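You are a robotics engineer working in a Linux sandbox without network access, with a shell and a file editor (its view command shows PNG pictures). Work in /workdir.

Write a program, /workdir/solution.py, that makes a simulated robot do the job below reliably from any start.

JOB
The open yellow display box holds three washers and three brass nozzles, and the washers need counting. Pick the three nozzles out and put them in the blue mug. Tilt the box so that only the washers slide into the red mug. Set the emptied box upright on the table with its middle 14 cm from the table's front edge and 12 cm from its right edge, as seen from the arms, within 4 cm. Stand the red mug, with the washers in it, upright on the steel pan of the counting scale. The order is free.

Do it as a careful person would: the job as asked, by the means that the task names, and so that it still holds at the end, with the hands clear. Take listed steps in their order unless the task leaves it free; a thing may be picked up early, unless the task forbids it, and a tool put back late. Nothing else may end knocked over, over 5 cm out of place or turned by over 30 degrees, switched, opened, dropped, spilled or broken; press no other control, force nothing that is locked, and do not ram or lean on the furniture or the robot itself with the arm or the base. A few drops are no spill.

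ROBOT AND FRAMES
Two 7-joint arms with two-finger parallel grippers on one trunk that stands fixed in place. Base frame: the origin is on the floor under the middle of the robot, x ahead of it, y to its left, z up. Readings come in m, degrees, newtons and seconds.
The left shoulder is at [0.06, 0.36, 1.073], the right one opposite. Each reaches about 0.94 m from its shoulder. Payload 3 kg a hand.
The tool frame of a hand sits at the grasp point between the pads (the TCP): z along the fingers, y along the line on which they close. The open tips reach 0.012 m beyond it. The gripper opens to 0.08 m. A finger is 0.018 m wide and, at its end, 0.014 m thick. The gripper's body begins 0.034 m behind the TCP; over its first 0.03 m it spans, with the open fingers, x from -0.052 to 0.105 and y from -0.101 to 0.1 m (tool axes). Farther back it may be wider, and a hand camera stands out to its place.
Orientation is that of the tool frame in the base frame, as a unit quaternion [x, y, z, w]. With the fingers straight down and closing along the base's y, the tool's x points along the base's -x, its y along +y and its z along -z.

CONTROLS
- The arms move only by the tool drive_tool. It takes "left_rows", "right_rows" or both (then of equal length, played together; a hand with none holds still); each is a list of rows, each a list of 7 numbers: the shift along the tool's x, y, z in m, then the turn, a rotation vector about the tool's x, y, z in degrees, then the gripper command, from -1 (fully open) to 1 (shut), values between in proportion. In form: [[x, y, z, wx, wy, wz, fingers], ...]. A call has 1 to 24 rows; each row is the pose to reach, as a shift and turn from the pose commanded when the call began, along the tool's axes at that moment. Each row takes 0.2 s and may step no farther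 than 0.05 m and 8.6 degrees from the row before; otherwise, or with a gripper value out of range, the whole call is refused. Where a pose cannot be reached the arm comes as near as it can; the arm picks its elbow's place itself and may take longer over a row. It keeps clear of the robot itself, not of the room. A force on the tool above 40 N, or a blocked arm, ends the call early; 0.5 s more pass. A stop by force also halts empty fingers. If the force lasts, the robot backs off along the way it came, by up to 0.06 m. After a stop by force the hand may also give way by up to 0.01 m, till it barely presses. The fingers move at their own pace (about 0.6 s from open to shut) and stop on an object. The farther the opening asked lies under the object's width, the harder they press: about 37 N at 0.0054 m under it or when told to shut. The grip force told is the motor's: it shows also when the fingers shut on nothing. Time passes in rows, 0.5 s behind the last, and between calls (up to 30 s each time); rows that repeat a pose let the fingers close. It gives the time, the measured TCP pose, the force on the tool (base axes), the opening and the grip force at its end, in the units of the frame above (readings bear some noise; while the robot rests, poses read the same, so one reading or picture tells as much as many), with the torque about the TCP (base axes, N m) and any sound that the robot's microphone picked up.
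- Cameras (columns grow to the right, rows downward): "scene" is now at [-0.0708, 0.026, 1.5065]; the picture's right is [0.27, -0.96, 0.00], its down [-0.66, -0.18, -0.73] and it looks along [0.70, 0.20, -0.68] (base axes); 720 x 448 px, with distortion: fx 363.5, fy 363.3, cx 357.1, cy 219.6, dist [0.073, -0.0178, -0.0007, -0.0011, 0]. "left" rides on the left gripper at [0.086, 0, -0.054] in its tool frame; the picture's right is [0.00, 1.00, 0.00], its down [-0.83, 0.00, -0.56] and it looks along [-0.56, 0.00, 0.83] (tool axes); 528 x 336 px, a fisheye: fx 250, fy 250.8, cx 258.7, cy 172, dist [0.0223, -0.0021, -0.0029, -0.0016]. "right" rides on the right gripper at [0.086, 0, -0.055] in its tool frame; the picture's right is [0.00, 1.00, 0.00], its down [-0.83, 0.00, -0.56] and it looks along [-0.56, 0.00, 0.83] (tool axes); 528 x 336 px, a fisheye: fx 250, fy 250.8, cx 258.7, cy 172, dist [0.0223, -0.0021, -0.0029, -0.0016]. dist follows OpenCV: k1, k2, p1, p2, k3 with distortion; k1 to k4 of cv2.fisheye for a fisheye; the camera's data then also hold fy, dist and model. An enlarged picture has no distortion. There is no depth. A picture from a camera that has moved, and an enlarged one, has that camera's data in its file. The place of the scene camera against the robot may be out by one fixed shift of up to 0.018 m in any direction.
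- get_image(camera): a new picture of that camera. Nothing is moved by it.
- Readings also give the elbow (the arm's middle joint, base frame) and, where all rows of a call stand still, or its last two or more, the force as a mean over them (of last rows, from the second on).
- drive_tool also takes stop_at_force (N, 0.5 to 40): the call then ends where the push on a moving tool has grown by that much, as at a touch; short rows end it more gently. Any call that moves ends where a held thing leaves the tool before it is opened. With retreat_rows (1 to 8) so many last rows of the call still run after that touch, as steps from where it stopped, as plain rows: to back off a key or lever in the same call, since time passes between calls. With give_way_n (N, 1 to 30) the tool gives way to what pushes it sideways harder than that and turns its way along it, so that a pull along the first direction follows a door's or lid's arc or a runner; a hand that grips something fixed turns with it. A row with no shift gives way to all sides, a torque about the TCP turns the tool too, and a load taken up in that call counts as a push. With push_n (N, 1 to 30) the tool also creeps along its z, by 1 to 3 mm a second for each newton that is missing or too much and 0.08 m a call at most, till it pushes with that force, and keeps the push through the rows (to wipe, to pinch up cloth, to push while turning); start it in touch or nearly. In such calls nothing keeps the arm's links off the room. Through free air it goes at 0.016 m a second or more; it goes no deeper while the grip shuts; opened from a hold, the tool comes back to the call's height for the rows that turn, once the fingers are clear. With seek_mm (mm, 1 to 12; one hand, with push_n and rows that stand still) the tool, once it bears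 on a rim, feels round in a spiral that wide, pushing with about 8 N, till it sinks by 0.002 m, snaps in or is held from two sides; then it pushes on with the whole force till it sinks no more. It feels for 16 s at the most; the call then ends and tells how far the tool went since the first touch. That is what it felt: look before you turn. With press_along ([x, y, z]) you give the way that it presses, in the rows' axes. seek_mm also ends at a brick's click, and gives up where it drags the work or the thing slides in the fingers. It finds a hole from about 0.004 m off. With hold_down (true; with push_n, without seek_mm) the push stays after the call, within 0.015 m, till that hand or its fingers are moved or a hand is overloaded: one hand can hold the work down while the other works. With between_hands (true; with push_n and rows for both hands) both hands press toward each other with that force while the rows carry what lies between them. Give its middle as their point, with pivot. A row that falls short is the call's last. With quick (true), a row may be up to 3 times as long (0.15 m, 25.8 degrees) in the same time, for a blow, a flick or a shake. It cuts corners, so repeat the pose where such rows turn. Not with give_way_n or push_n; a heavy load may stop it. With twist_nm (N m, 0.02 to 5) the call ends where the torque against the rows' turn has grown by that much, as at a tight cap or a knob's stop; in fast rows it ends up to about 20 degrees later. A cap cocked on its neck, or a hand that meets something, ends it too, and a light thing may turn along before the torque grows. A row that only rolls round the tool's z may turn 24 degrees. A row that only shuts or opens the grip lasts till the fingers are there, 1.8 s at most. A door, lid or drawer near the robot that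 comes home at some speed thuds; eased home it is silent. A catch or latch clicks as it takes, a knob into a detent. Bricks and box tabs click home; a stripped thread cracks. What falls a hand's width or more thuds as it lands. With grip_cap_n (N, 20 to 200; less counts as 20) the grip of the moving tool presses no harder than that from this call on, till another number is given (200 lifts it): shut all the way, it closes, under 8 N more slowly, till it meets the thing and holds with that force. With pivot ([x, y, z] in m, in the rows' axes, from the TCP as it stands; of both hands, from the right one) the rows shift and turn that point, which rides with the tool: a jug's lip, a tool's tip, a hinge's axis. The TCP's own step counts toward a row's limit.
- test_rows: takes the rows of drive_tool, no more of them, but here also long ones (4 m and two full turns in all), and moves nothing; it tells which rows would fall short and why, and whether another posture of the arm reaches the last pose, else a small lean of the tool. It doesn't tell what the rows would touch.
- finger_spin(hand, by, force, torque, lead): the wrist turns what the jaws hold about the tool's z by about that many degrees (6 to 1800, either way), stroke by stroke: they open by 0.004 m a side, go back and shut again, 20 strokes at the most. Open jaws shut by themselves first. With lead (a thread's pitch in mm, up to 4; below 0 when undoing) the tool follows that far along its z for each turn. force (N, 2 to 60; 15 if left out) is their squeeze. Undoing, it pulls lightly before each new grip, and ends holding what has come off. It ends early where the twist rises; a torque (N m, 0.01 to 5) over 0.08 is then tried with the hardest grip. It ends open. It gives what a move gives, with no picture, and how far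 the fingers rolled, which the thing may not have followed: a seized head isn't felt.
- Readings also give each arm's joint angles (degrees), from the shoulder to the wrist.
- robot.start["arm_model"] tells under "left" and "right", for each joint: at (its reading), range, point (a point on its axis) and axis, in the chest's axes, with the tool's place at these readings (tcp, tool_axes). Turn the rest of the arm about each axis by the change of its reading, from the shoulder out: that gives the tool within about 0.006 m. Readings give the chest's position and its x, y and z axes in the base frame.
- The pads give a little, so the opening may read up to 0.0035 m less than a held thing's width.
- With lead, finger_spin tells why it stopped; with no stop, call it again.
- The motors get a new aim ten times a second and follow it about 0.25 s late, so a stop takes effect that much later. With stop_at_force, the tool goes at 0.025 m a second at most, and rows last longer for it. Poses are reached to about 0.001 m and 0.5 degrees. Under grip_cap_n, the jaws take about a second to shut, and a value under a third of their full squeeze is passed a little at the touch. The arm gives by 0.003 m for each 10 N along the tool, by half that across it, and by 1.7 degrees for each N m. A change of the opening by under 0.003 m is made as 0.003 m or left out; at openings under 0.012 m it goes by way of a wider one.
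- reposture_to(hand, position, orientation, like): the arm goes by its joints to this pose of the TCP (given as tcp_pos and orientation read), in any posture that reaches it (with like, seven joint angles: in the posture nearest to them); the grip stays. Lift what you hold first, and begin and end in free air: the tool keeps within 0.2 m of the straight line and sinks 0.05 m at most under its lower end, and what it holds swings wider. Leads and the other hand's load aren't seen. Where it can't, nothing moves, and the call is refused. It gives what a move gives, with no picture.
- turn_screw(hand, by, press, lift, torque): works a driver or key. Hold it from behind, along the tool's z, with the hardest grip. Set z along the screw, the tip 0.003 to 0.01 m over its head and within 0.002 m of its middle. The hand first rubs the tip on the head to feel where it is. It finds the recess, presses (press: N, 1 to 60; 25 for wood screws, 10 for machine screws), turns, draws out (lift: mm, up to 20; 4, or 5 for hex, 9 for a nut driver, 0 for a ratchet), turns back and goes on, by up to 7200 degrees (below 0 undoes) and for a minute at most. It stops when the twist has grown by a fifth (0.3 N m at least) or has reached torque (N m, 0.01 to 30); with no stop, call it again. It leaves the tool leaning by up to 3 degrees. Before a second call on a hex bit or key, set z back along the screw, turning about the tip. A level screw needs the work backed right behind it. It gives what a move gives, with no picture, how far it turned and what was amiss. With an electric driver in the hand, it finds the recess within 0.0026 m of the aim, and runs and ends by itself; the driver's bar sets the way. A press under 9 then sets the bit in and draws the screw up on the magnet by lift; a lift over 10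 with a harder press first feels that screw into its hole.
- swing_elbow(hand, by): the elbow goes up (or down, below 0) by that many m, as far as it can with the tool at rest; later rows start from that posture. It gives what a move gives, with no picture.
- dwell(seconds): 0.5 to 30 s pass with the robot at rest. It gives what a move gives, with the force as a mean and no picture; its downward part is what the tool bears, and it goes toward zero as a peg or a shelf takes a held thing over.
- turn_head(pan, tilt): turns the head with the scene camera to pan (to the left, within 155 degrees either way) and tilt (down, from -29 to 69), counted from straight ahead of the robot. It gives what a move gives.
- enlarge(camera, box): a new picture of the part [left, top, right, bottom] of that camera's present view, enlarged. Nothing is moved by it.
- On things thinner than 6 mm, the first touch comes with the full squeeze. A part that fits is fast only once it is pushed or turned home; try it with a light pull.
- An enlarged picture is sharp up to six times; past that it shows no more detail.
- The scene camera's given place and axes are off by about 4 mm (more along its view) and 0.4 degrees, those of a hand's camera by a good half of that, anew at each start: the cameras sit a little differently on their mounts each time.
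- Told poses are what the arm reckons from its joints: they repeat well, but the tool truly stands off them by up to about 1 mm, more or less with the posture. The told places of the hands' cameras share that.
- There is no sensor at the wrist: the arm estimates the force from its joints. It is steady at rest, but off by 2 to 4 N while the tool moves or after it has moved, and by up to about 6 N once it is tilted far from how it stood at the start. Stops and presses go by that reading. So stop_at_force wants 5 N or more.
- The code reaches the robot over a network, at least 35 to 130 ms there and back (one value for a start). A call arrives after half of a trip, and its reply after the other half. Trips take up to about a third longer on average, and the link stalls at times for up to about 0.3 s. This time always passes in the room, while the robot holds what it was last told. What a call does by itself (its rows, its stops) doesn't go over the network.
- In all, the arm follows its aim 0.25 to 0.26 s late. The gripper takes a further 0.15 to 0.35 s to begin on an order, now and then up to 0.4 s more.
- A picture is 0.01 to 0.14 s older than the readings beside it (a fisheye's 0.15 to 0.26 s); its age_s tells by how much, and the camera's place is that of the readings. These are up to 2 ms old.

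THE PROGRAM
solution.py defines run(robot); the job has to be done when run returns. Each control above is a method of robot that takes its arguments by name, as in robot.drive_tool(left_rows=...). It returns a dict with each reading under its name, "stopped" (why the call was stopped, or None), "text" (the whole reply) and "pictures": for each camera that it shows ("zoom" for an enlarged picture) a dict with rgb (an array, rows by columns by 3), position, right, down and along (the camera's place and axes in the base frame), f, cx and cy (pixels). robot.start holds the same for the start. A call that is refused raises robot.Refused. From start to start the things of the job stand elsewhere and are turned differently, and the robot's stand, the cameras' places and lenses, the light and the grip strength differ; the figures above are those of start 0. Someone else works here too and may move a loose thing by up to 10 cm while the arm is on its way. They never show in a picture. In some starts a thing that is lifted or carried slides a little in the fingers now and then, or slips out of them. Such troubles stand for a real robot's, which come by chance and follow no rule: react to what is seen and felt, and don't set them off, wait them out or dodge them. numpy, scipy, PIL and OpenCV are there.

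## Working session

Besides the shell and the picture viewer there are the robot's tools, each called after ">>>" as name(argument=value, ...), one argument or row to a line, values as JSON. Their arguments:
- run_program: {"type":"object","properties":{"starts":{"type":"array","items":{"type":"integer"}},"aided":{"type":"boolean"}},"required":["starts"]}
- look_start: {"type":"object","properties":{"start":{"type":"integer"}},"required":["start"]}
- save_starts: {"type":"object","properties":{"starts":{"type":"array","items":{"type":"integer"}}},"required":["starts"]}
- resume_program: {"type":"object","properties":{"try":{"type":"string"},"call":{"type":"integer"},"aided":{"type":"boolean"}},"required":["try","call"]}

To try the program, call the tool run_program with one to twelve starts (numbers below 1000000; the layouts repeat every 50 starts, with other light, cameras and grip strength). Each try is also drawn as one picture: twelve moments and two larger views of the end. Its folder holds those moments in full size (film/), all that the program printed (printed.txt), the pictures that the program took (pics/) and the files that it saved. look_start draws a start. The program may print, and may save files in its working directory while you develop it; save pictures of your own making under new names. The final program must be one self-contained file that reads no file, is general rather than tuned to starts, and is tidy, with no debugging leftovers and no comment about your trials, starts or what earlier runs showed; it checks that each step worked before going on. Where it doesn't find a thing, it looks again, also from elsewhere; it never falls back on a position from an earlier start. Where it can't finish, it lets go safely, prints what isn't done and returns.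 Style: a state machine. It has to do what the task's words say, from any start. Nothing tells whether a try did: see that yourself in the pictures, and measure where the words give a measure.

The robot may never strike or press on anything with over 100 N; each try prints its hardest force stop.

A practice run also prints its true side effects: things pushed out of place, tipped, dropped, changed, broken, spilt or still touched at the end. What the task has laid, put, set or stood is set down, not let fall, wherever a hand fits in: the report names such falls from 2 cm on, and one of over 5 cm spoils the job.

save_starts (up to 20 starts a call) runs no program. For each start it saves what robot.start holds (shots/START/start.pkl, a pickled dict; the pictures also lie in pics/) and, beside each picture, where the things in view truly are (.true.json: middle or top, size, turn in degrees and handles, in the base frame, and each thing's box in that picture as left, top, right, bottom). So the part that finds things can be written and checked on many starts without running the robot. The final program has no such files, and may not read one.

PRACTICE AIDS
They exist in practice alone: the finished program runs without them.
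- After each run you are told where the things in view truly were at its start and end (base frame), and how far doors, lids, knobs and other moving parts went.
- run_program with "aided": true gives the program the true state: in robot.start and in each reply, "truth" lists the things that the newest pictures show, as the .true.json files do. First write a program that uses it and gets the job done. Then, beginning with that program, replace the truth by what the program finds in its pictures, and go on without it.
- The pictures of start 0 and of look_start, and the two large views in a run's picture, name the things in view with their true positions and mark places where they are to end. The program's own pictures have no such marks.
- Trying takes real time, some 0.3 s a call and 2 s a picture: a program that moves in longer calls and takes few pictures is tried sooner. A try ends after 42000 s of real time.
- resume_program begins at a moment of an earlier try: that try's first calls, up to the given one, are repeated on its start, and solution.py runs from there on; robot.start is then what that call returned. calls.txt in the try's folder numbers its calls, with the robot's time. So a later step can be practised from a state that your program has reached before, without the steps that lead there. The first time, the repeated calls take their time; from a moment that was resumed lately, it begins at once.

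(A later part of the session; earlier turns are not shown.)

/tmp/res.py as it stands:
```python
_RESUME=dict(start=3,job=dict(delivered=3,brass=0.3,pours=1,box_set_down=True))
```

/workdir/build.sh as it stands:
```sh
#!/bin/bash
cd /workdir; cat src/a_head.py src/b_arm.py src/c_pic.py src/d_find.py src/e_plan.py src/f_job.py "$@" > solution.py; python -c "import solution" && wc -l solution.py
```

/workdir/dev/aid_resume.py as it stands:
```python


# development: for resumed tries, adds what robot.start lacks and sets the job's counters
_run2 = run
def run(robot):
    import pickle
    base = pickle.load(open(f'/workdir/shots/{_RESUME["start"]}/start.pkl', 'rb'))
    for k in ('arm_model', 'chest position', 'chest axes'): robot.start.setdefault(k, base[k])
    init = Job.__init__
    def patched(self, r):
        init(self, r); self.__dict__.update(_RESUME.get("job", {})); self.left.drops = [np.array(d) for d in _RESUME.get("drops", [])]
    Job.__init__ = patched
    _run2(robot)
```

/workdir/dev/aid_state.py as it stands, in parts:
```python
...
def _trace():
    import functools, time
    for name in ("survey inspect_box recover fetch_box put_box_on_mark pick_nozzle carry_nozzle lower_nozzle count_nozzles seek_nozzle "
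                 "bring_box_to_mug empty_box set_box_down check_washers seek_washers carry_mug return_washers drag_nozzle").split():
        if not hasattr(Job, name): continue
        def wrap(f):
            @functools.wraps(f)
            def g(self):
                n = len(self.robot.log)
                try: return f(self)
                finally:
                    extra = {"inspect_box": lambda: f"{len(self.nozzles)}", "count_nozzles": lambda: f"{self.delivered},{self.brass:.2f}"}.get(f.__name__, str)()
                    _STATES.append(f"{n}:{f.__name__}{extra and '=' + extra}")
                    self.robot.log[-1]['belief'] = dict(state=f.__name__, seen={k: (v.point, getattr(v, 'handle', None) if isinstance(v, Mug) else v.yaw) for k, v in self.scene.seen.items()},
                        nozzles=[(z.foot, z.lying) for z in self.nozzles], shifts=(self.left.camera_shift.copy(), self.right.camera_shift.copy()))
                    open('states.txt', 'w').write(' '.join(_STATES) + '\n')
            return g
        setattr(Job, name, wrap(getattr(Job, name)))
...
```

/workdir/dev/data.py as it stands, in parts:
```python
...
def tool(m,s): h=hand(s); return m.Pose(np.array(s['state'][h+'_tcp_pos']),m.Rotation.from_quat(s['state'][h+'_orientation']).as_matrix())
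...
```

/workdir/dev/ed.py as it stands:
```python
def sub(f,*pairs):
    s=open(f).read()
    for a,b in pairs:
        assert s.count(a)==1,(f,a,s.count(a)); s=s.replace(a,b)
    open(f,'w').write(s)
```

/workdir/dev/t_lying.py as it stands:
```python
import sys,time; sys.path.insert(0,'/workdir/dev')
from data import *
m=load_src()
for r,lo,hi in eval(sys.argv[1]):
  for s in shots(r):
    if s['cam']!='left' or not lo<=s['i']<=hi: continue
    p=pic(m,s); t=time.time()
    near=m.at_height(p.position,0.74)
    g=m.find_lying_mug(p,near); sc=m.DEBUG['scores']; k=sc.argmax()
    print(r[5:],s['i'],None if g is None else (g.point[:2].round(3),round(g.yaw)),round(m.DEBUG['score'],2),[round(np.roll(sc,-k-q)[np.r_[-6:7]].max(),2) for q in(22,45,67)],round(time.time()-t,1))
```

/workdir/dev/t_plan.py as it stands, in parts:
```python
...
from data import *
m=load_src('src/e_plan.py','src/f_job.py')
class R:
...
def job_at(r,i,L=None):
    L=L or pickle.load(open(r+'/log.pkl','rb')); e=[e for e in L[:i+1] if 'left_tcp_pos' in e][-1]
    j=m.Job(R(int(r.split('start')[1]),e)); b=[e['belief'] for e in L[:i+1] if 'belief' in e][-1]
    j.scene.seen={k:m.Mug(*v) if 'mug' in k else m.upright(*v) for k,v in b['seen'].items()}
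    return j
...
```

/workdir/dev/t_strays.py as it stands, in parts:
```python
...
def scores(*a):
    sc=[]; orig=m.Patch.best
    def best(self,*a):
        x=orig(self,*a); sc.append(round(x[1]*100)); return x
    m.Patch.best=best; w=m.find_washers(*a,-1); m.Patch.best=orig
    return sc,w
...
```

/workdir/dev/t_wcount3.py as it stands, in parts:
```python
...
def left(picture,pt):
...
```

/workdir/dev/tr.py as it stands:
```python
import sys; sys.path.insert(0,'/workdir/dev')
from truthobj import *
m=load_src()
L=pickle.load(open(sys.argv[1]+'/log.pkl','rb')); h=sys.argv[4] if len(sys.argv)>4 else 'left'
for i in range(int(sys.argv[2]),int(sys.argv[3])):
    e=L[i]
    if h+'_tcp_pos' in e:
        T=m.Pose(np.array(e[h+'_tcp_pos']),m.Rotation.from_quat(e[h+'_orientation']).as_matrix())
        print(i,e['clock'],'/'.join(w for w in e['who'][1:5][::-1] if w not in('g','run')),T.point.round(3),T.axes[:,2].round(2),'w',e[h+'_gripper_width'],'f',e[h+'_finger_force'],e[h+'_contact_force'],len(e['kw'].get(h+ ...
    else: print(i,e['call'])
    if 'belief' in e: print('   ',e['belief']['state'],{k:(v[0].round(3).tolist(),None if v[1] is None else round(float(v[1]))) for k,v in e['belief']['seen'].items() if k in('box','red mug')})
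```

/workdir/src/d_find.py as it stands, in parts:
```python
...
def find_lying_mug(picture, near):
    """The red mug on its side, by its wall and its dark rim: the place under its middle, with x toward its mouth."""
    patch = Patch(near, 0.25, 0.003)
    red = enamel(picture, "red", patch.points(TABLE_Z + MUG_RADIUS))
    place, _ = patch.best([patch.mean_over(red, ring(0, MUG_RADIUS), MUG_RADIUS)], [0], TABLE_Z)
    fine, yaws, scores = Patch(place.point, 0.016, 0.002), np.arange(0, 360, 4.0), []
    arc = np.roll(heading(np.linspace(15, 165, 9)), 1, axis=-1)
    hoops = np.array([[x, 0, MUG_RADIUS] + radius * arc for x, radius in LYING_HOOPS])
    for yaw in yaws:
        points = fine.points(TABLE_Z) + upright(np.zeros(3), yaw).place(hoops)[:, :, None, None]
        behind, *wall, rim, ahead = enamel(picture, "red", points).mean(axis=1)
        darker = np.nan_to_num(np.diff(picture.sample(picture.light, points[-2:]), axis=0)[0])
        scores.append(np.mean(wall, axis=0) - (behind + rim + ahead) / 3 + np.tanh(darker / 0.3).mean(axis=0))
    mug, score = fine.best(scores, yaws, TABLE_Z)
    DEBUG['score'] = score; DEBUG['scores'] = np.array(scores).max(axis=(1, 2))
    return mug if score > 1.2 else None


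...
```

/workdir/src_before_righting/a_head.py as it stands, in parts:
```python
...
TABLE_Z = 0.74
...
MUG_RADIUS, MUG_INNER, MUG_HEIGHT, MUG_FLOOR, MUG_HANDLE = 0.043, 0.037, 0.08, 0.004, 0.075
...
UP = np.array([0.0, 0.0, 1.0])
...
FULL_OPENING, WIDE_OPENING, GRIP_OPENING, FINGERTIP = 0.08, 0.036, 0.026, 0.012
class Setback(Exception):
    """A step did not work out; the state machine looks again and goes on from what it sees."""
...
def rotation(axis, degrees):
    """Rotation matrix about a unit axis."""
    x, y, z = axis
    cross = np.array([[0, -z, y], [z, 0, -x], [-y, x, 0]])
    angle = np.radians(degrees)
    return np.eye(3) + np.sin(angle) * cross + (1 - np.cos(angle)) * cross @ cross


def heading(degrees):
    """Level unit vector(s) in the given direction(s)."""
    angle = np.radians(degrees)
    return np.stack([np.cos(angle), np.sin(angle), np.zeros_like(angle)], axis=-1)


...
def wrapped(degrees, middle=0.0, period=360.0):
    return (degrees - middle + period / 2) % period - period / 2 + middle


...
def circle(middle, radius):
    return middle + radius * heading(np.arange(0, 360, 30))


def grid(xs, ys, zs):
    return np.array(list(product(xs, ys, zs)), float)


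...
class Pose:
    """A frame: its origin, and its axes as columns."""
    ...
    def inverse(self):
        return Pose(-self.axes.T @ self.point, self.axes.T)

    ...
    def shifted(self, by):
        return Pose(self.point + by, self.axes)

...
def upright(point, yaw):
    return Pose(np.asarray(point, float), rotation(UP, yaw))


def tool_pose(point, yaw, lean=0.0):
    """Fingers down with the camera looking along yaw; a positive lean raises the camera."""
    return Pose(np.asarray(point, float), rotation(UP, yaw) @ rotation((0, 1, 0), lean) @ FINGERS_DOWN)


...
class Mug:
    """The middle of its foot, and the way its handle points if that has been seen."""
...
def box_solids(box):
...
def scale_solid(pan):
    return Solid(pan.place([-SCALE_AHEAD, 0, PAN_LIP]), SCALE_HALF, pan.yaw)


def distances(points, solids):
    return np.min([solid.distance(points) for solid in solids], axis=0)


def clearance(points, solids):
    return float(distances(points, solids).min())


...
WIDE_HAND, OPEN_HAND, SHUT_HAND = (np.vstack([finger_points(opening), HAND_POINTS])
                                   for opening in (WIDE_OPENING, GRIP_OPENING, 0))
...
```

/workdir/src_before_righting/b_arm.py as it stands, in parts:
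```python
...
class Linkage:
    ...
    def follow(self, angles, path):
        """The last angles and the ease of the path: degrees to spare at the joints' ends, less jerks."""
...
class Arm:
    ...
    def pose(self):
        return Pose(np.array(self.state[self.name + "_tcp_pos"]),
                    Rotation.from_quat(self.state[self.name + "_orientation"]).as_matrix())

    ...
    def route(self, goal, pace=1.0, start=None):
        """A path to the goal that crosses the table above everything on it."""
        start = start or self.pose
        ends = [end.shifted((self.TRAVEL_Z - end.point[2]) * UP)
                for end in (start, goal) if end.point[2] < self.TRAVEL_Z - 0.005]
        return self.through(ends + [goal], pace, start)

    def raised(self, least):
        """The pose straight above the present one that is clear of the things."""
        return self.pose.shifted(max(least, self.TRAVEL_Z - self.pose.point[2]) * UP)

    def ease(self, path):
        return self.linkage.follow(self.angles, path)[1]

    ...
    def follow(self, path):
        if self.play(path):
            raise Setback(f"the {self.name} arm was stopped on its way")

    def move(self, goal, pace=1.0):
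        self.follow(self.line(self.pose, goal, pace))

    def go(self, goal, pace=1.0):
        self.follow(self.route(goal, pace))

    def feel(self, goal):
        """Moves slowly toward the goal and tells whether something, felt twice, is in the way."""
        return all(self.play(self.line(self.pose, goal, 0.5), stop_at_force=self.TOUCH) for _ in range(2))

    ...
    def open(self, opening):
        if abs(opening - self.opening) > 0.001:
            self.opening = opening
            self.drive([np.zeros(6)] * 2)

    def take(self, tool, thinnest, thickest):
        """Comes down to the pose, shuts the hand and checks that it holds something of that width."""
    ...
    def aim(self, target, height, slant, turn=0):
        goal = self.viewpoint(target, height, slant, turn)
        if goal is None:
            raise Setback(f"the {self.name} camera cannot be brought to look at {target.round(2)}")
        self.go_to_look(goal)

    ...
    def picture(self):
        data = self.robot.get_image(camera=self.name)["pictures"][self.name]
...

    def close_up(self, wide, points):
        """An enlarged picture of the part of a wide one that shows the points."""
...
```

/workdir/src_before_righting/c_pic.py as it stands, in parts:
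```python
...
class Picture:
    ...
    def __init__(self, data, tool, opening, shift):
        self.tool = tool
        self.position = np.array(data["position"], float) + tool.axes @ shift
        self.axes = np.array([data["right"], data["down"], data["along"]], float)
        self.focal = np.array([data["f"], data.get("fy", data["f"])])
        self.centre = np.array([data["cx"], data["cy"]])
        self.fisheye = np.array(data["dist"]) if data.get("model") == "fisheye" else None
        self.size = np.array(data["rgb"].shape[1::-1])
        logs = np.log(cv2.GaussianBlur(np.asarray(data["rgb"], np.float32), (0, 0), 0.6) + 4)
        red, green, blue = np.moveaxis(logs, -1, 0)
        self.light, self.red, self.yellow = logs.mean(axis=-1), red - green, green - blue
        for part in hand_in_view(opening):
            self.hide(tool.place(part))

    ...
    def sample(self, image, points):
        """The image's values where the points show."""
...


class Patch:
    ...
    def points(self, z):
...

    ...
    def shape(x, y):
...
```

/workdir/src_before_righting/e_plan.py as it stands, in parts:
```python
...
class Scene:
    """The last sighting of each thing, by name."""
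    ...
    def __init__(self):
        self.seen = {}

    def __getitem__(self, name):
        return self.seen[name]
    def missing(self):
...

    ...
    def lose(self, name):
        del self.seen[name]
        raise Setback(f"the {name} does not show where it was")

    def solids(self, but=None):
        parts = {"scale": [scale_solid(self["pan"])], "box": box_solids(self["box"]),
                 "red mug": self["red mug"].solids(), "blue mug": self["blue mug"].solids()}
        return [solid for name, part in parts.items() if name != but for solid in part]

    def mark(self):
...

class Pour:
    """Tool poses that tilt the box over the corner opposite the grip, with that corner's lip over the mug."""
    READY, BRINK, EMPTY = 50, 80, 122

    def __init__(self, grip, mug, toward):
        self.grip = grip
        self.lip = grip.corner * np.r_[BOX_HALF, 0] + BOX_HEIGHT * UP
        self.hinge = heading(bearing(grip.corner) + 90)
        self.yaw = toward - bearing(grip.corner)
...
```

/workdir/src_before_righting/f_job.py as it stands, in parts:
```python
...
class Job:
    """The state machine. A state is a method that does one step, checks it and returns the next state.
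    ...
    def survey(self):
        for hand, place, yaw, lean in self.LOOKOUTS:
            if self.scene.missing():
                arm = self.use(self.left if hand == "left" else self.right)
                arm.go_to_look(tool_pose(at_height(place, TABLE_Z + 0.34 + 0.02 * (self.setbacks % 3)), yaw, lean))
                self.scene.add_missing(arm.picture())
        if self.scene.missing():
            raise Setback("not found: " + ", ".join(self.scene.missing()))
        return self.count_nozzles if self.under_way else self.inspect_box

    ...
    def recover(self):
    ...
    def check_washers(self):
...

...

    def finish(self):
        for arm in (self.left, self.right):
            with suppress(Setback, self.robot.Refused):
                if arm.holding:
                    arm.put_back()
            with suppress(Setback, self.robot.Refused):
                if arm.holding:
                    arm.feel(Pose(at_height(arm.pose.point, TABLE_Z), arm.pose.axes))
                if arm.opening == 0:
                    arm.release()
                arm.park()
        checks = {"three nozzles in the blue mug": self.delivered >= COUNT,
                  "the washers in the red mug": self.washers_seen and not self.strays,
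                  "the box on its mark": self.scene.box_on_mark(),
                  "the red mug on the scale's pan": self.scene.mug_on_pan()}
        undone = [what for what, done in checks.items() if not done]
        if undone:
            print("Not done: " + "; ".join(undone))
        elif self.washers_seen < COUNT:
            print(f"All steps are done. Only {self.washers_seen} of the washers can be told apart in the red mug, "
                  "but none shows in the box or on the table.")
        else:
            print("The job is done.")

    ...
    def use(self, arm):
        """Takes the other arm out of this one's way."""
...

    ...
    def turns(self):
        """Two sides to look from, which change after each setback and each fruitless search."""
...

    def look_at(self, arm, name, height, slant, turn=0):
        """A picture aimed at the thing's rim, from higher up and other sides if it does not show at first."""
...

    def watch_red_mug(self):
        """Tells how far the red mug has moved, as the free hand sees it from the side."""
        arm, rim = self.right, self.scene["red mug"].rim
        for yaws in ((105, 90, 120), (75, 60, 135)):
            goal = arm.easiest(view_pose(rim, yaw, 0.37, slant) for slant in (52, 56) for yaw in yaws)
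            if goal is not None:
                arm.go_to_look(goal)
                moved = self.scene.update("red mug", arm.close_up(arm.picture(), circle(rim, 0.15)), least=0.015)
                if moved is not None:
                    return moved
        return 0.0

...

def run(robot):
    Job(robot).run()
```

```bash
cd /workdir && PYTHONPATH=dev python - <<'E'
from ed import sub
sub('src/d_find.py',
('''        darker = np.nan_to_num(np.diff(picture.sample(picture.light, points[-2:]), axis=0)[0])
        scores.append(np.mean(wall, axis=0) - (behind + rim + ahead) / 3 + np.tanh(darker / 0.3).mean(axis=0))
''','''        light = picture.sample(picture.light, points[-3:])
        darker = np.nan_to_num(np.tanh((np.minimum(light[0], light[2]) - light[1]) / 0.3))
        scores.append(np.mean(wall, axis=0) - (behind + rim + ahead) / 3 + 0.5 * darker.mean(axis=0))
'''),
("return mug if score > 1.2 else None","return mug if score > 0.8 else None"))
sub('src/e_plan.py',
('''        self.seen = {}

''','''        self.seen, self.lost = {}, {}

'''),
('''        del self.seen[name]
''','''        self.lost[name] = self.seen.pop(name)
'''),
('''class Pour:''','''def mug_tippings(mug):
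    """Paths on which the shut fingers reach into a lying mug's mouth and tip it up over the edge of its foot."""
    edge, lip = np.array([-MUG_HEIGHT / 2, 0, 0]), np.array([MUG_HEIGHT, 0, MUG_RADIUS + MUG_INNER])
    for lean, way in product((35, 25), (1, -1)):
        hand = tool_pose(edge, 90 - 90 * way, way * lean)
        hand = hand.shifted(hand.axes @ [-0.011 * way, 0, 0.008])
        yield [mug @ hand.shifted(rotation((0, -1, 0), tilt) @ lip) for tilt in range(-4, 60, 2)]


class Pour:'''))
sub('src/f_job.py',
('''        if self.scene.missing():
            raise Setback("not found''','''        if self.scene.missing() == ["red mug"] and "red mug" in self.scene.lost:
            return self.stand_mug_up
        if self.scene.missing():
            raise Setback("not found'''),
('''    def finish(self):''','''    def stand_mug_up(self):
        """Tips the red mug back onto its foot after it has fallen on its side."""
        arm, scene = self.use(self.left), self.scene
        mug = self.look_for_lying_mug(arm)
        scene.seen["red mug"] = Mug(mug.place([-MUG_HEIGHT / 2 - MUG_INNER, 0, 0]))
        solids = scene.solids(but="red mug")
        for path in mug_tippings(mug):
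            outside = path[0].shifted(-0.04 * path[0].axes[:, 2])
            if (min(clearance(tool.place(SHUT_HAND), solids) for tool in [outside] + path) > 0.003
                    and arm.ease(arm.route(outside) + path) > 5):
                arm.open(0.0)
                arm.go(outside)
                if not arm.feel(path[0]):
                    arm.follow(path)
                self.look_at(arm, "red mug", 0.2, 10)
                return self.survey
        raise Setback("there is no room to stand the red mug up")

    def finish(self):'''),
('''    def watch_red_mug(self):''','''    def look_for_lying_mug(self, arm):
        """The red mug on its side, as seen from straight above it."""
        for place in [self.scene.lost["red mug"].point] + arm.drops:
            for height in (0.36, 0.26):
                arm.aim(place, height, 0, self.turns()[0])
                mug = find_lying_mug(arm.picture(), place)
                if mug is None:
                    break
                place = mug.point
            else:
                return mug
        raise Setback("not found: red mug")

    def watch_red_mug(self):'''))
sub('dev/aid_state.py',("drag_nozzle\")","drag_nozzle stand_mug_up\")"))
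E
python dev/t_lying.py "[('runs/045_start53',1,99),('runs/030_start53',252,285),('runs/044_start82',160,200)]" | sed 's/np.float32//g'
```

```text
045_start53 5 (array([0.495, 0.142]), 140) 1.25 [(0.95), (0.64), (0.94)] 0.4
045_start53 7 (array([0.493, 0.142]), 144) 1.17 [(0.76), (0.7), (0.7)] 0.4
045_start53 9 (array([0.492, 0.144]), 144) 1.22 [(0.77), (0.73), (0.73)] 0.4
045_start53 11 (array([0.494, 0.147]), 140) 1.2 [(0.99), (0.79), (0.74)] 0.4
030_start53 254 None 0.41 [(0.33), (0.35), (0.4)] 0.4
030_start53 256 None 0.43 [(0.38), (0.38), (0.42)] 0.4
030_start53 258 (array([0.494, 0.144]), 56) 1.01 [(0.99), (0.98), (0.58)] 0.4
030_start53 260 (array([0.493, 0.144]), 140) 1.16 [(1.14), (0.55), (1.05)] 0.4
030_start53 262 None 0.44 [(0.43), (0.39), (0.37)] 0.4
030_start53 268 (array([0.494, 0.146]), 136) 0.82 [(0.68), (0.58), (0.54)] 0.4
030_start53 270 None 0.14 [(0.11), (0.07), (0.09)] 0.4
030_start53 272 (array([0.495, 0.142]), 140) 1.0 [(0.84), (0.74), (0.75)] 0.4
030_start53 274 None 0.05 [(0.03), (0.01), (0.03)] 0.4
030_start53 276 (array([0.489, 0.142]), 140) 1.1 [(0.69), (0.71), (0.71)] 0.4
030_start53 284 (array([0.508, 0.159]), 136) 1.02 [(0.43), (0.58), (0.43)] 0.5
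044_start82 164 None 0.24 [(0.09), (0.07), (0.13)] 0.4
044_start82 167 None 0.5 [(0.22), (0.49), (0.32)] 0.4
044_start82 171 None 0.28 [(0.14), (0.11), (0.24)] 0.4
044_start82 174 None 0.3 [(0.14), (0.11), (0.24)] 0.4
044_start82 177 None 0.27 [(0.17), (0.1), (0.16)] 0.5
044_start82 181 None 0.56 [(0.22), (0.53), (0.35)] 0.4
044_start82 184 None 0.0 [(0.0), (0.0), (0.0)] 0.3
044_start82 187 None 0.53 [(0.37), (0.49), (0.27)] 0.4
044_start82 190 None 0.33 [(0.14), (0.2), (0.17)] 0.4
044_start82 193 None 0.33 [(0.27), (0.31), (0.19)] 0.4
044_start82 196 None 0.24 [(0.12), (0.22), (0.24)] 0.3
044_start82 199 None 0.0 [(0.0), (0.0), (0.0)] 0.3
```

```bash
cd /workdir && PYTHONPATH=dev python - <<'E'
from ed import sub
sub('src/f_job.py',
('''            for height in (0.36, 0.26):
                arm.aim(place, height, 0, self.turns()[0])
                mug = find_lying_mug(arm.picture(), place)
''','''            for height, radius in ((0.36, 0.24), (0.26, 0.1)):
                arm.aim(place, height, 0, self.turns()[0])
                mug = find_lying_mug(arm.close_up(arm.picture(), circle(place, radius)), place)
'''))
E
cat > /tmp/exp.py <<'E'

DEBUG = {}
_init = Scene.__init__
def _patched(self):
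    _init(self); self.lost["red mug"] = Mug(np.array([0.569, 0.063, 0.74]))
Scene.__init__ = _patched
_flm = find_lying_mug
def find_lying_mug(p, near):
    g = _flm(p, near); sc = DEBUG['scores']; k = sc.argmax()
    print('lying', None if g is None else (g.point[:2].round(3), round(g.yaw)), round(DEBUG['score'], 2), [round(float(np.roll(sc, -k - q)[np.r_[-6:7]].max()), 2) for q in (22, 45, 67)])
    return g
E
./build.sh /tmp/res.py /tmp/exp.py dev/aid_state.py dev/aid_log.py dev/aid_resume.py
```

```text
1714 solution.py
```

>>> resume_program(
  try="030_start53",
  call=244,
)

```text
start 53: the program ran to its end; ended at 1322 s after 279 calls; force stops 0; side effects: none; picture: runs/046_start53/film.png
truly, at the start (base frame, m): glue nozzle middle [0.725, -0.07, 0.766], turned 90.0 degrees; enamel mug middle [0.499, 0.251, 0.78], turned -167.0 degrees; glue nozzle middle [0.735, -0.11, 0.766], turned 90.0 degrees; glue nozzle middle [0.725, -0.15, 0.766], turned 90.0 degrees; display box middle [0.73, -0.11, 0.765], turned -90.0 degrees; enamel mug middle [0.553, 0.062, 0.78], turned -178.0 degrees; washer middle [0.765, -0.15, 0.745], turned 90.0 degrees; washer middle [0.695, -0.11, 0.745], turned 90.0 degrees; washer middle [0.765, -0.07, 0.745], turned 90.0 degrees; packing table middle [0.85, 0.57, 0.37], turned 90.0 degrees; scale pan top [0.825, 0.19, 0.82], turned -90.0 degrees; counting scale article dial middle [0.67, 0.295, 0.801], turned to 0.0 degrees (shut 0.0, open 120.0); counting scale tare button middle [0.654, 0.19, 0.796], slid to -0.0 (shut 0.0, open 0.004); counting scale power switch middle [0.64, 0.075, 0.804], turned to -0.0 degrees (shut 0.0, open 56.0); counting scale pan middle [0.825, 0.19, 0.819], slid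 to 0.0015 (shut 0.0, open 0.016)
truly, at the end (base frame, m): glue nozzle middle [0.529, 0.24, 0.766], turned 111.0 degrees; enamel mug middle [0.499, 0.252, 0.78], turned -168.0 degrees; glue nozzle middle [0.522, 0.258, 0.759], turned -30.0 degrees; display box middle [0.494, -0.131, 0.765], turned -90.0 degrees; enamel mug middle [0.812, 0.184, 0.86], turned -147.0 degrees; packing table middle [0.85, 0.57, 0.37], turned 90.0 degrees; scale pan top [0.825, 0.19, 0.819], turned -90.0 degrees
truly, parts that move: counting scale article dial turns from 0 (shut) to 120 (open) degrees: 0 at the start, 0 to 0 on the way, 0 at the end; counting scale tare button slides from 0 (shut) to 4 (open) mm: -0 at the start, -0 to -0 on the way, -0 at the end; counting scale power switch turns from 0 (shut) to 56 (open) degrees: -0 at the start, -0 to -0 on the way, -0 at the end; counting scale pan slides from 0 (shut) to 16 (open) mm: 1.5 at the start, 1.5 to 4.2 on the way, 2.3 at the end; bag sealer time dial turns from 0 (shut) to 140 (open) degrees: 0 at the start, 0 to 0 on the way, 0 at the end; table carton right flap turns from 90 (shut) to -30 (open) degrees: 90 at the start, 90 to 90 on the way, 90 at the end
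lying (array([0.494, 0.143]), 140) 1.13 [1.04, 0.56, 1.11]
lying (array([0.494, 0.144]), 140) 1.3 [1.0, 0.68, 0.78]
stand_mug_up: there is no room to stand the red mug up
check_washers: the red mug does not show where it was
lying (array([0.496, 0.148]), 140) 1.34 [1.06, 0.62, 1.0]
lying (array([0.496, 0.148]), 140) 1.35 [0.95, 0.75, 0.77]
stand_mug_up: there is no room to stand the red mug up
check_washers: the red mug does not show where it was
lying (array([0.495, 0.145]), 140) 1.34 [1.04, 0.64, 0.97]
lying (array([0.495, 0.145]), 140) 1.32 [0.96, 0.68, 0.74]
stand_mug_up: there is no room to stand the red mug up
check_washers: the red mug does not show where it was
lying (array([0.494, 0.146]), 140) 1.36 [1.09, 0.6, 0.94]
lying (array([0.494, 0.146]), 140) 1.33 [0.98, 0.71, 0.75]
stand_mug_up: there is no room to stand the red mug up
check_washers: the red mug does not show where it was
lying (array([0.496, 0.146]), 140) 1.28 [1.02, 0.65, 1.0]
lying (array([0.495, 0.148]), 136) 1.33 [0.97, 0.65, 0.75]
The job is done.
```

```bash
cd /workdir && cat runs/046_start53/states.txt && python - <<'E'
import sys; sys.path.insert(0,'dev')
from t_plan import *
L=pickle.load(open('runs/046_start53/log.pkl','rb'))
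idx=[i for i,e in enumerate(L) if e.get('belief',{}).get('state')=='stand_mug_up']
for i in idx[:1]+idx[-1:]:
    j=job_at('runs/046_start53',i,L); arm=j.left
    mug=m.upright([0.494,0.144,0.74],140); solids=j.scene.solids(but='red mug')
    print(j.scene['blue mug'])
    for path in m.mug_tippings(mug):
        outside=path[0].shifted(-0.04*path[0].axes[:,2])
        d=[m.distances(t.place(m.SHUT_HAND),solids) for t in [outside]+path]; k=np.argmin([x.min() for x in d])
        print(round(1000*d[k].min()),k,m.SHUT_HAND[d[k].argmin()].round(3),round(max(-99,arm.ease(arm.route(outside)+path))))
E
python dev/tr.py runs/046_start53 205 232 | grep -v get_image | cut -c1-150 | tail -14
```

```text
2:survey 29:stand_mug_up 36:recover 37:survey 37:inspect_box=0 44:check_washers 54:recover 55:survey 79:stand_mug_up 86:recover 87:survey 87:inspect_box=0 94:check_washers 105:recover 106:survey 130:stand_mug_up 137:recover 138:survey 138:inspect_box=0 145:check_washers 155:recover 156:survey 180:stand_mug_up 187:recover 188:survey 188:inspect_box=0 195:check_washers 206:recover 207:survey 231:stand_mug_up 247:survey 247:inspect_box=0 253:check_washers 256:carry_mug 272:inspect_box=0
Mug(point=array([0.5123, 0.253 , 0.74  ]), handle=np.float64(195.0))
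-3 1 [-0.022 -0.101 -0.034] 16
-3 1 [ 0.022  0.043 -0.034] -99
4 1 [-0.022 -0.101 -0.034] -4
4 1 [ 0.022  0.043 -0.034] -39
Mug(point=array([0.5123, 0.253 , 0.74  ]), handle=np.float64(195.0))
-3 1 [-0.022 -0.101 -0.034] -99
-3 1 [ 0.022  0.043 -0.034] 0
4 1 [-0.022 -0.101 -0.034] -99
4 1 [ 0.022  0.043 -0.034] -99
210 1148.9 go_to_look/go/follow/play [0.5   0.25  1.121] [-0.26 -0.   -0.96] w 0.08 f 0.1 [1.9, 1.2, -0.8] 14 
212 1153.9 go_to_look/go/follow/play [0.68  0.17  1.121] [-0.09 -0.   -1.  ] w 0.08 f 0.1 [0.7, 0.5, 1.1] 8 
214 1158.2 go_to_look/go/follow/play [0.599 0.12  1.12 ] [-0.09  0.   -1.  ] w 0.08 f 0.0 [0.8, 1.5, -0.3] 5 
216 1164.1 go_to_look/go/follow/play [0.55 0.45 1.12] [-0.3   0.17 -0.94] w 0.08 f 0.0 [1.1, 0.8, 0.8] 13 
218 1170.5 go_to_look/go/follow/play [0.45 0.05 1.12] [-0.17  0.3  -0.94] w 0.08 f 0.0 [0.9, 1.4, 1.7] 15 
220 1177.6 park/go/follow/play [0.401 0.6   1.129] [-0. -0. -1.] w 0.08 f 0.1 [2.2, -0.9, -0.2] 20 
221 1181.8 go_to_look/go/follow/play [0.401 0.6   1.129] [-0. -0. -1.] w 0.08 f 0.0 [1.2, -0.6, -0.4] 0 
223 1186.9 go_to_look/go/follow/play [0.401 0.6   1.129] [-0. -0. -1.] w 0.08 f 0.1 [1.1, 0.1, -0.1] 0 
225 1192.8 park/go/follow/play [0.401 0.6   1.129] [-0. -0. -1.] w 0.08 f 0.1 [1.3, 0.3, -0.4] 0 
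226 1196.6 go_to_look/go/follow/play [0.719 0.3   1.119] [-0.12  0.12 -0.98] w 0.08 f 0.0 [2.4, 1.1, 0.1] 16 
228 1203.0 park/go/follow/play [0.4   0.6   1.131] [-0. -0. -1.] w 0.08 f 0.1 [1.3, 0.4, 0.6] 16 
229 1207.8 go_to_look/go/follow/play [0.4   0.6   1.131] [-0. -0. -1.] w 0.08 f 0.1 [1.7, 0.3, 1.1] 0 
    survey {'box': ([0.495, -0.13, 0.74], 0)}
231 1215.2 park/go/follow/play [0.4   0.6   1.131] [-0. -0. -1.] w 0.08 f 0.0 [1.3, 1.2, 1.0] 0 
```

```bash
cd /workdir && PYTHONPATH=dev python - <<'E'
from ed import sub
sub('src/e_plan.py',
('''    for lean, way in product((35, 25), (1, -1)):
        hand = tool_pose(edge, 90 - 90 * way, way * lean)
        hand = hand.shifted(hand.axes @ [-0.011 * way, 0, 0.008])
''','''    for roll, lean, half_turn in product((0, 25, -25, 50, -50, 90), (35, 25), (0, 180)):
        hand = tool_pose(edge, 0, lean) @ upright([np.abs(heading(roll)) @ [-0.011, -0.015, 0], 0, 0.008], roll + half_turn)
'''),
('''        parts = {"scale": [scale_solid(self["pan"])], "box": box_solids(self["box"]),
                 "red mug": self["red mug"].solids(), "blue mug": self["blue mug"].solids()}
        return [solid for name, part in parts.items() if name != but for solid in part]
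''','''        shapes = {"pan": lambda pan: [scale_solid(pan)], "box": box_solids, "red mug": Mug.solids, "blue mug": Mug.solids}
        return [solid for name, shape in shapes.items() if name != but for solid in shape(self[name])]
'''))
s=open('src/f_job.py').read()
a=s.index('    def stand_mug_up(self):'); b=s.index('    def finish(self):')
s=s[:a]+'''    def stand_mug_up(self):
        """Tips the red mug back onto its foot after it has fallen on its side."""
        mug = self.look_for_lying_mug(self.use(self.left))
        arm, (outside, inside, *tipping) = self.plan_tipping(mug)
        self.use(arm).open(0.0)
        arm.go(outside)
        if arm.feel(inside):
            raise Setback("the fingers do not go into the lying mug")
        arm.follow(tipping)
        self.scene.seen["red mug"] = Mug(mug.place([-MUG_HEIGHT / 2 - MUG_INNER, 0, 0]))
        self.look_at(self.use(self.left), "red mug", 0.2, 10)
        return self.survey

'''+s[b:]
s=s.replace('''

def run(robot):''','''
    def plan_tipping(self, mug):
        """An arm and a path with which the lying mug can be stood up."""
        solids = self.scene.solids(but="red mug")
        for arm, path in product((self.left, self.right), mug_tippings(mug)):
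            path = [path[0].shifted(-0.04 * path[0].axes[:, 2])] + path
            points = np.array([tool.place(SHUT_HAND) for tool in path])
            if (min(clearance(points, solids), points[..., 2].min() - TABLE_Z) > 0.003
                    and arm.ease(arm.route(path[0]) + path) > 5):
                return arm, path
        raise Setback("there is no room to stand the red mug up")


def run(robot):''')
open('src/f_job.py','w').write(s)
E
cat > dev/t_tip.py <<'E'
import sys; sys.path.insert(0,'/workdir/dev')
from t_plan import *
rng=np.random.default_rng(0); res=[]
for r in sorted(glob.glob('runs/04[34]*/log.pkl')):
    r=r[:-8]; L=pickle.load(open(r+'/log.pkl','rb')); i=next(i for i,e in enumerate(L) if 'carry_mug' in e['who'] and e['call']=='get_image')
    j=job_at(r,i,L); j.left.state=dict(j.left.state); out=''
    for yaw in range(0,360,45):
        mug=m.upright(j.scene['red mug'].point+0.09*m.heading(yaw),yaw); c=j.scene["table's corner"].inverse().place(mug.point)
        body=mug.place(m.grid((-0.04,0,0.04),(-0.04,0,0.04),(0.04,)))
        if m.clearance(body,j.scene.solids(but='red mug'))<0 or c[:2].min()<0.03: out+=' .'; continue
        try: arm,path=j.plan_tipping(mug); out+=' '+arm.name[0]
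        except m.Setback: out+=' X'
    print(r[-2:],out,flush=True)
E
time python dev/t_tip.py
```

```text
69  . . X l l l l .
71  X X l . . . l X
73  . . X l l l l .
74  . . l l l l l .
75  . . l l l l l .
77  X X l . . . l l
78  X l l . . . l l
79  . . X l l l l .
81  . . l l l l l .
82  X l l . . . l l
83  X l l . . . l l
84  . . l X l . X .
86  X X l . . . X X
87  X X l . . . X l
88  X X l . . . l X
89  . . l l l l l .
real	0m11.547s
user	0m11.232s
sys	0m0.107s
```

```bash
cd /workdir && PYTHONPATH=dev python - <<'E'
from ed import sub
sub('src/e_plan.py',
("for roll, lean, half_turn in product((0, 25, -25, 50, -50, 90), (35, 25), (0, 180)):","for lean, roll, half_turn in product((35, 25, 12), (0, 25, -25, 50, -50, 90), (0, 180)):"))
E
python dev/t_tip.py | tr '\n' '|'
cat > /tmp/res.py <<'E'
_RESUME=dict(start=29,job=dict(delivered=3,brass=0.3,pours=1,box_set_down=True))
_YAWS=(180, 270, 135, 225)
E
cat > /tmp/exp.py <<'E'

DEBUG = {}
_mt = mug_tippings
def run(robot):
    global mug_tippings
    job = Job(robot); arm = job.left; scene = job.scene
    job.survey()
    for yaw in _YAWS:
        job.look_at(job.use(arm), "red mug", 0.17, 10)
        mug = scene["red mug"]; foot = mug.point + 0.039 * heading(yaw)
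        options = []
        for side, turn in product((90, -90), (0, 180)):
            if mug.handle is not None and abs(wrapped(yaw + side - mug.handle)) < 30: continue
            grip = tool_pose(mug.point + 0.039 * heading(yaw + side) + 0.07 * UP, yaw + turn, -20 if turn == 0 else 20)
            path = [Pose(foot + 0.002 * UP, rotation(heading(yaw + 90), t)) @ grip.shifted(-foot) for t in range(0, 60, 3)]
            options.append((min(arm.ease(arm.route(grip) + path), 1000 * min(clearance(p.place(OPEN_HAND), scene.solids(but="red mug")) for p in path)), grip, path))
        ease, grip, path = max(options, key=lambda o: o[0])
        if ease < 3: print(yaw, 'cannot lay down'); continue
        arm.open(GRIP_OPENING); arm.go(grip.shifted(0.05 * UP)); arm.take(grip, 0.002, 0.012); arm.follow(path)
        arm.taken_at = None; arm.open(0.03); arm.move(arm.pose.shifted(-0.05 * arm.pose.axes[:, 2])); arm.move(arm.raised(0))
        scene.lost["red mug"] = scene.seen.pop("red mug")
        for attempt in range(3):
            try:
                job.stand_mug_up(); err = 'ok'
            except Setback as e: err = str(e); job.recover()
            t = [e for e in robot.log if 'stand_mug_up' in e['who'] and e['call'] == 'drive_tool' and 'feel' in e['who']]
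            lean = t and round(np.degrees(np.arccos(-Rotation.from_quat(t[-1]['left_orientation']).as_matrix()[2, 2])))
            print(yaw, err, 'score', round(DEBUG['score'], 2), 'lean', lean, scene.seen.get("red mug"))
            if err == 'ok': break
        else: return
    job.check_washers(); print('washers', job.washers_seen)
E
./build.sh /tmp/res.py /tmp/exp.py dev/aid_log.py dev/aid_resume.py; cat runs/044_start79/states.txt | tr ' ' '\n' | tail -4
```

```text
69  . . l l l l l .|71  l l l . . . l X|73  . . l l l l l .|74  . . l l l l l .|75  . . l l l l l .|77  l l l . . . l l|78  l l l . . . l l|79  . . X l l l l .|81  . . l l l l l .|82  l l l . . . l l|83  l l l . . . l l|84  . . l l l . X .|86  l l l . . . X X|87  l l l . . . X l|88  l l l . . . l l|89  . . l l l l l .|1716 solution.py
145:check_washers
149:seek_washers
177:carry_mug
194:inspect_box=0
```

```bash
cd /workdir && ls && cat build.sh && wc -l src/* && cat /tmp/res.py /tmp/exp.py; grep -n DEBUG src/*
```

```text
build.sh
dev
pics
runs
shots
solution.py
src
src_before_righting
start0
#!/bin/bash
cd /workdir; cat src/a_head.py src/b_arm.py src/c_pic.py src/d_find.py src/e_plan.py src/f_job.py "$@" > solution.py; python -c "import solution" && wc -l solution.py
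  240 src/a_head.py
  271 src/b_arm.py
  102 src/c_pic.py
  308 src/d_find.py
  189 src/e_plan.py
  531 src/f_job.py
 1641 total
_RESUME=dict(start=29,job=dict(delivered=3,brass=0.3,pours=1,box_set_down=True))
_YAWS=(180, 270, 135, 225)

DEBUG = {}
_mt = mug_tippings
def run(robot):
    global mug_tippings
    job = Job(robot); arm = job.left; scene = job.scene
    job.survey()
    for yaw in _YAWS:
        job.look_at(job.use(arm), "red mug", 0.17, 10)
        mug = scene["red mug"]; foot = mug.point + 0.039 * heading(yaw)
        options = []
        for side, turn in product((90, -90), (0, 180)):
            if mug.handle is not None and abs(wrapped(yaw + side - mug.handle)) < 30: continue
            grip = tool_pose(mug.point + 0.039 * heading(yaw + side) + 0.07 * UP, yaw + turn, -20 if turn == 0 else 20)
            path = [Pose(foot + 0.002 * UP, rotation(heading(yaw + 90), t)) @ grip.shifted(-foot) for t in range(0, 60, 3)]
            options.append((min(arm.ease(arm.route(grip) + path), 1000 * min(clearance(p.place(OPEN_HAND), scene.solids(but="red mug")) for p in path)), grip, path))
        ease, grip, path = max(options, key=lambda o: o[0])
        if ease < 3: print(yaw, 'cannot lay down'); continue
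        arm.open(GRIP_OPENING); arm.go(grip.shifted(0.05 * UP)); arm.take(grip, 0.002, 0.012); arm.follow(path)
        arm.taken_at = None; arm.open(0.03); arm.move(arm.pose.shifted(-0.05 * arm.pose.axes[:, 2])); arm.move(arm.raised(0))
        scene.lost["red mug"] = scene.seen.pop("red mug")
        for attempt in range(3):
            try:
                job.stand_mug_up(); err = 'ok'
            except Setback as e: err = str(e); job.recover()
            t = [e for e in robot.log if 'stand_mug_up' in e['who'] and e['call'] == 'drive_tool' and 'feel' in e['who']]
            lean = t and round(np.degrees(np.arccos(-Rotation.from_quat(t[-1]['left_orientation']).as_matrix()[2, 2])))
            print(yaw, err, 'score', round(DEBUG['score'], 2), 'lean', lean, scene.seen.get("red mug"))
            if err == 'ok': break
        else: return
    job.check_washers(); print('washers', job.washers_seen)
src/d_find.py:169:    DEBUG['score'] = score; DEBUG['scores'] = np.array(scores).max(axis=(1, 2))
```

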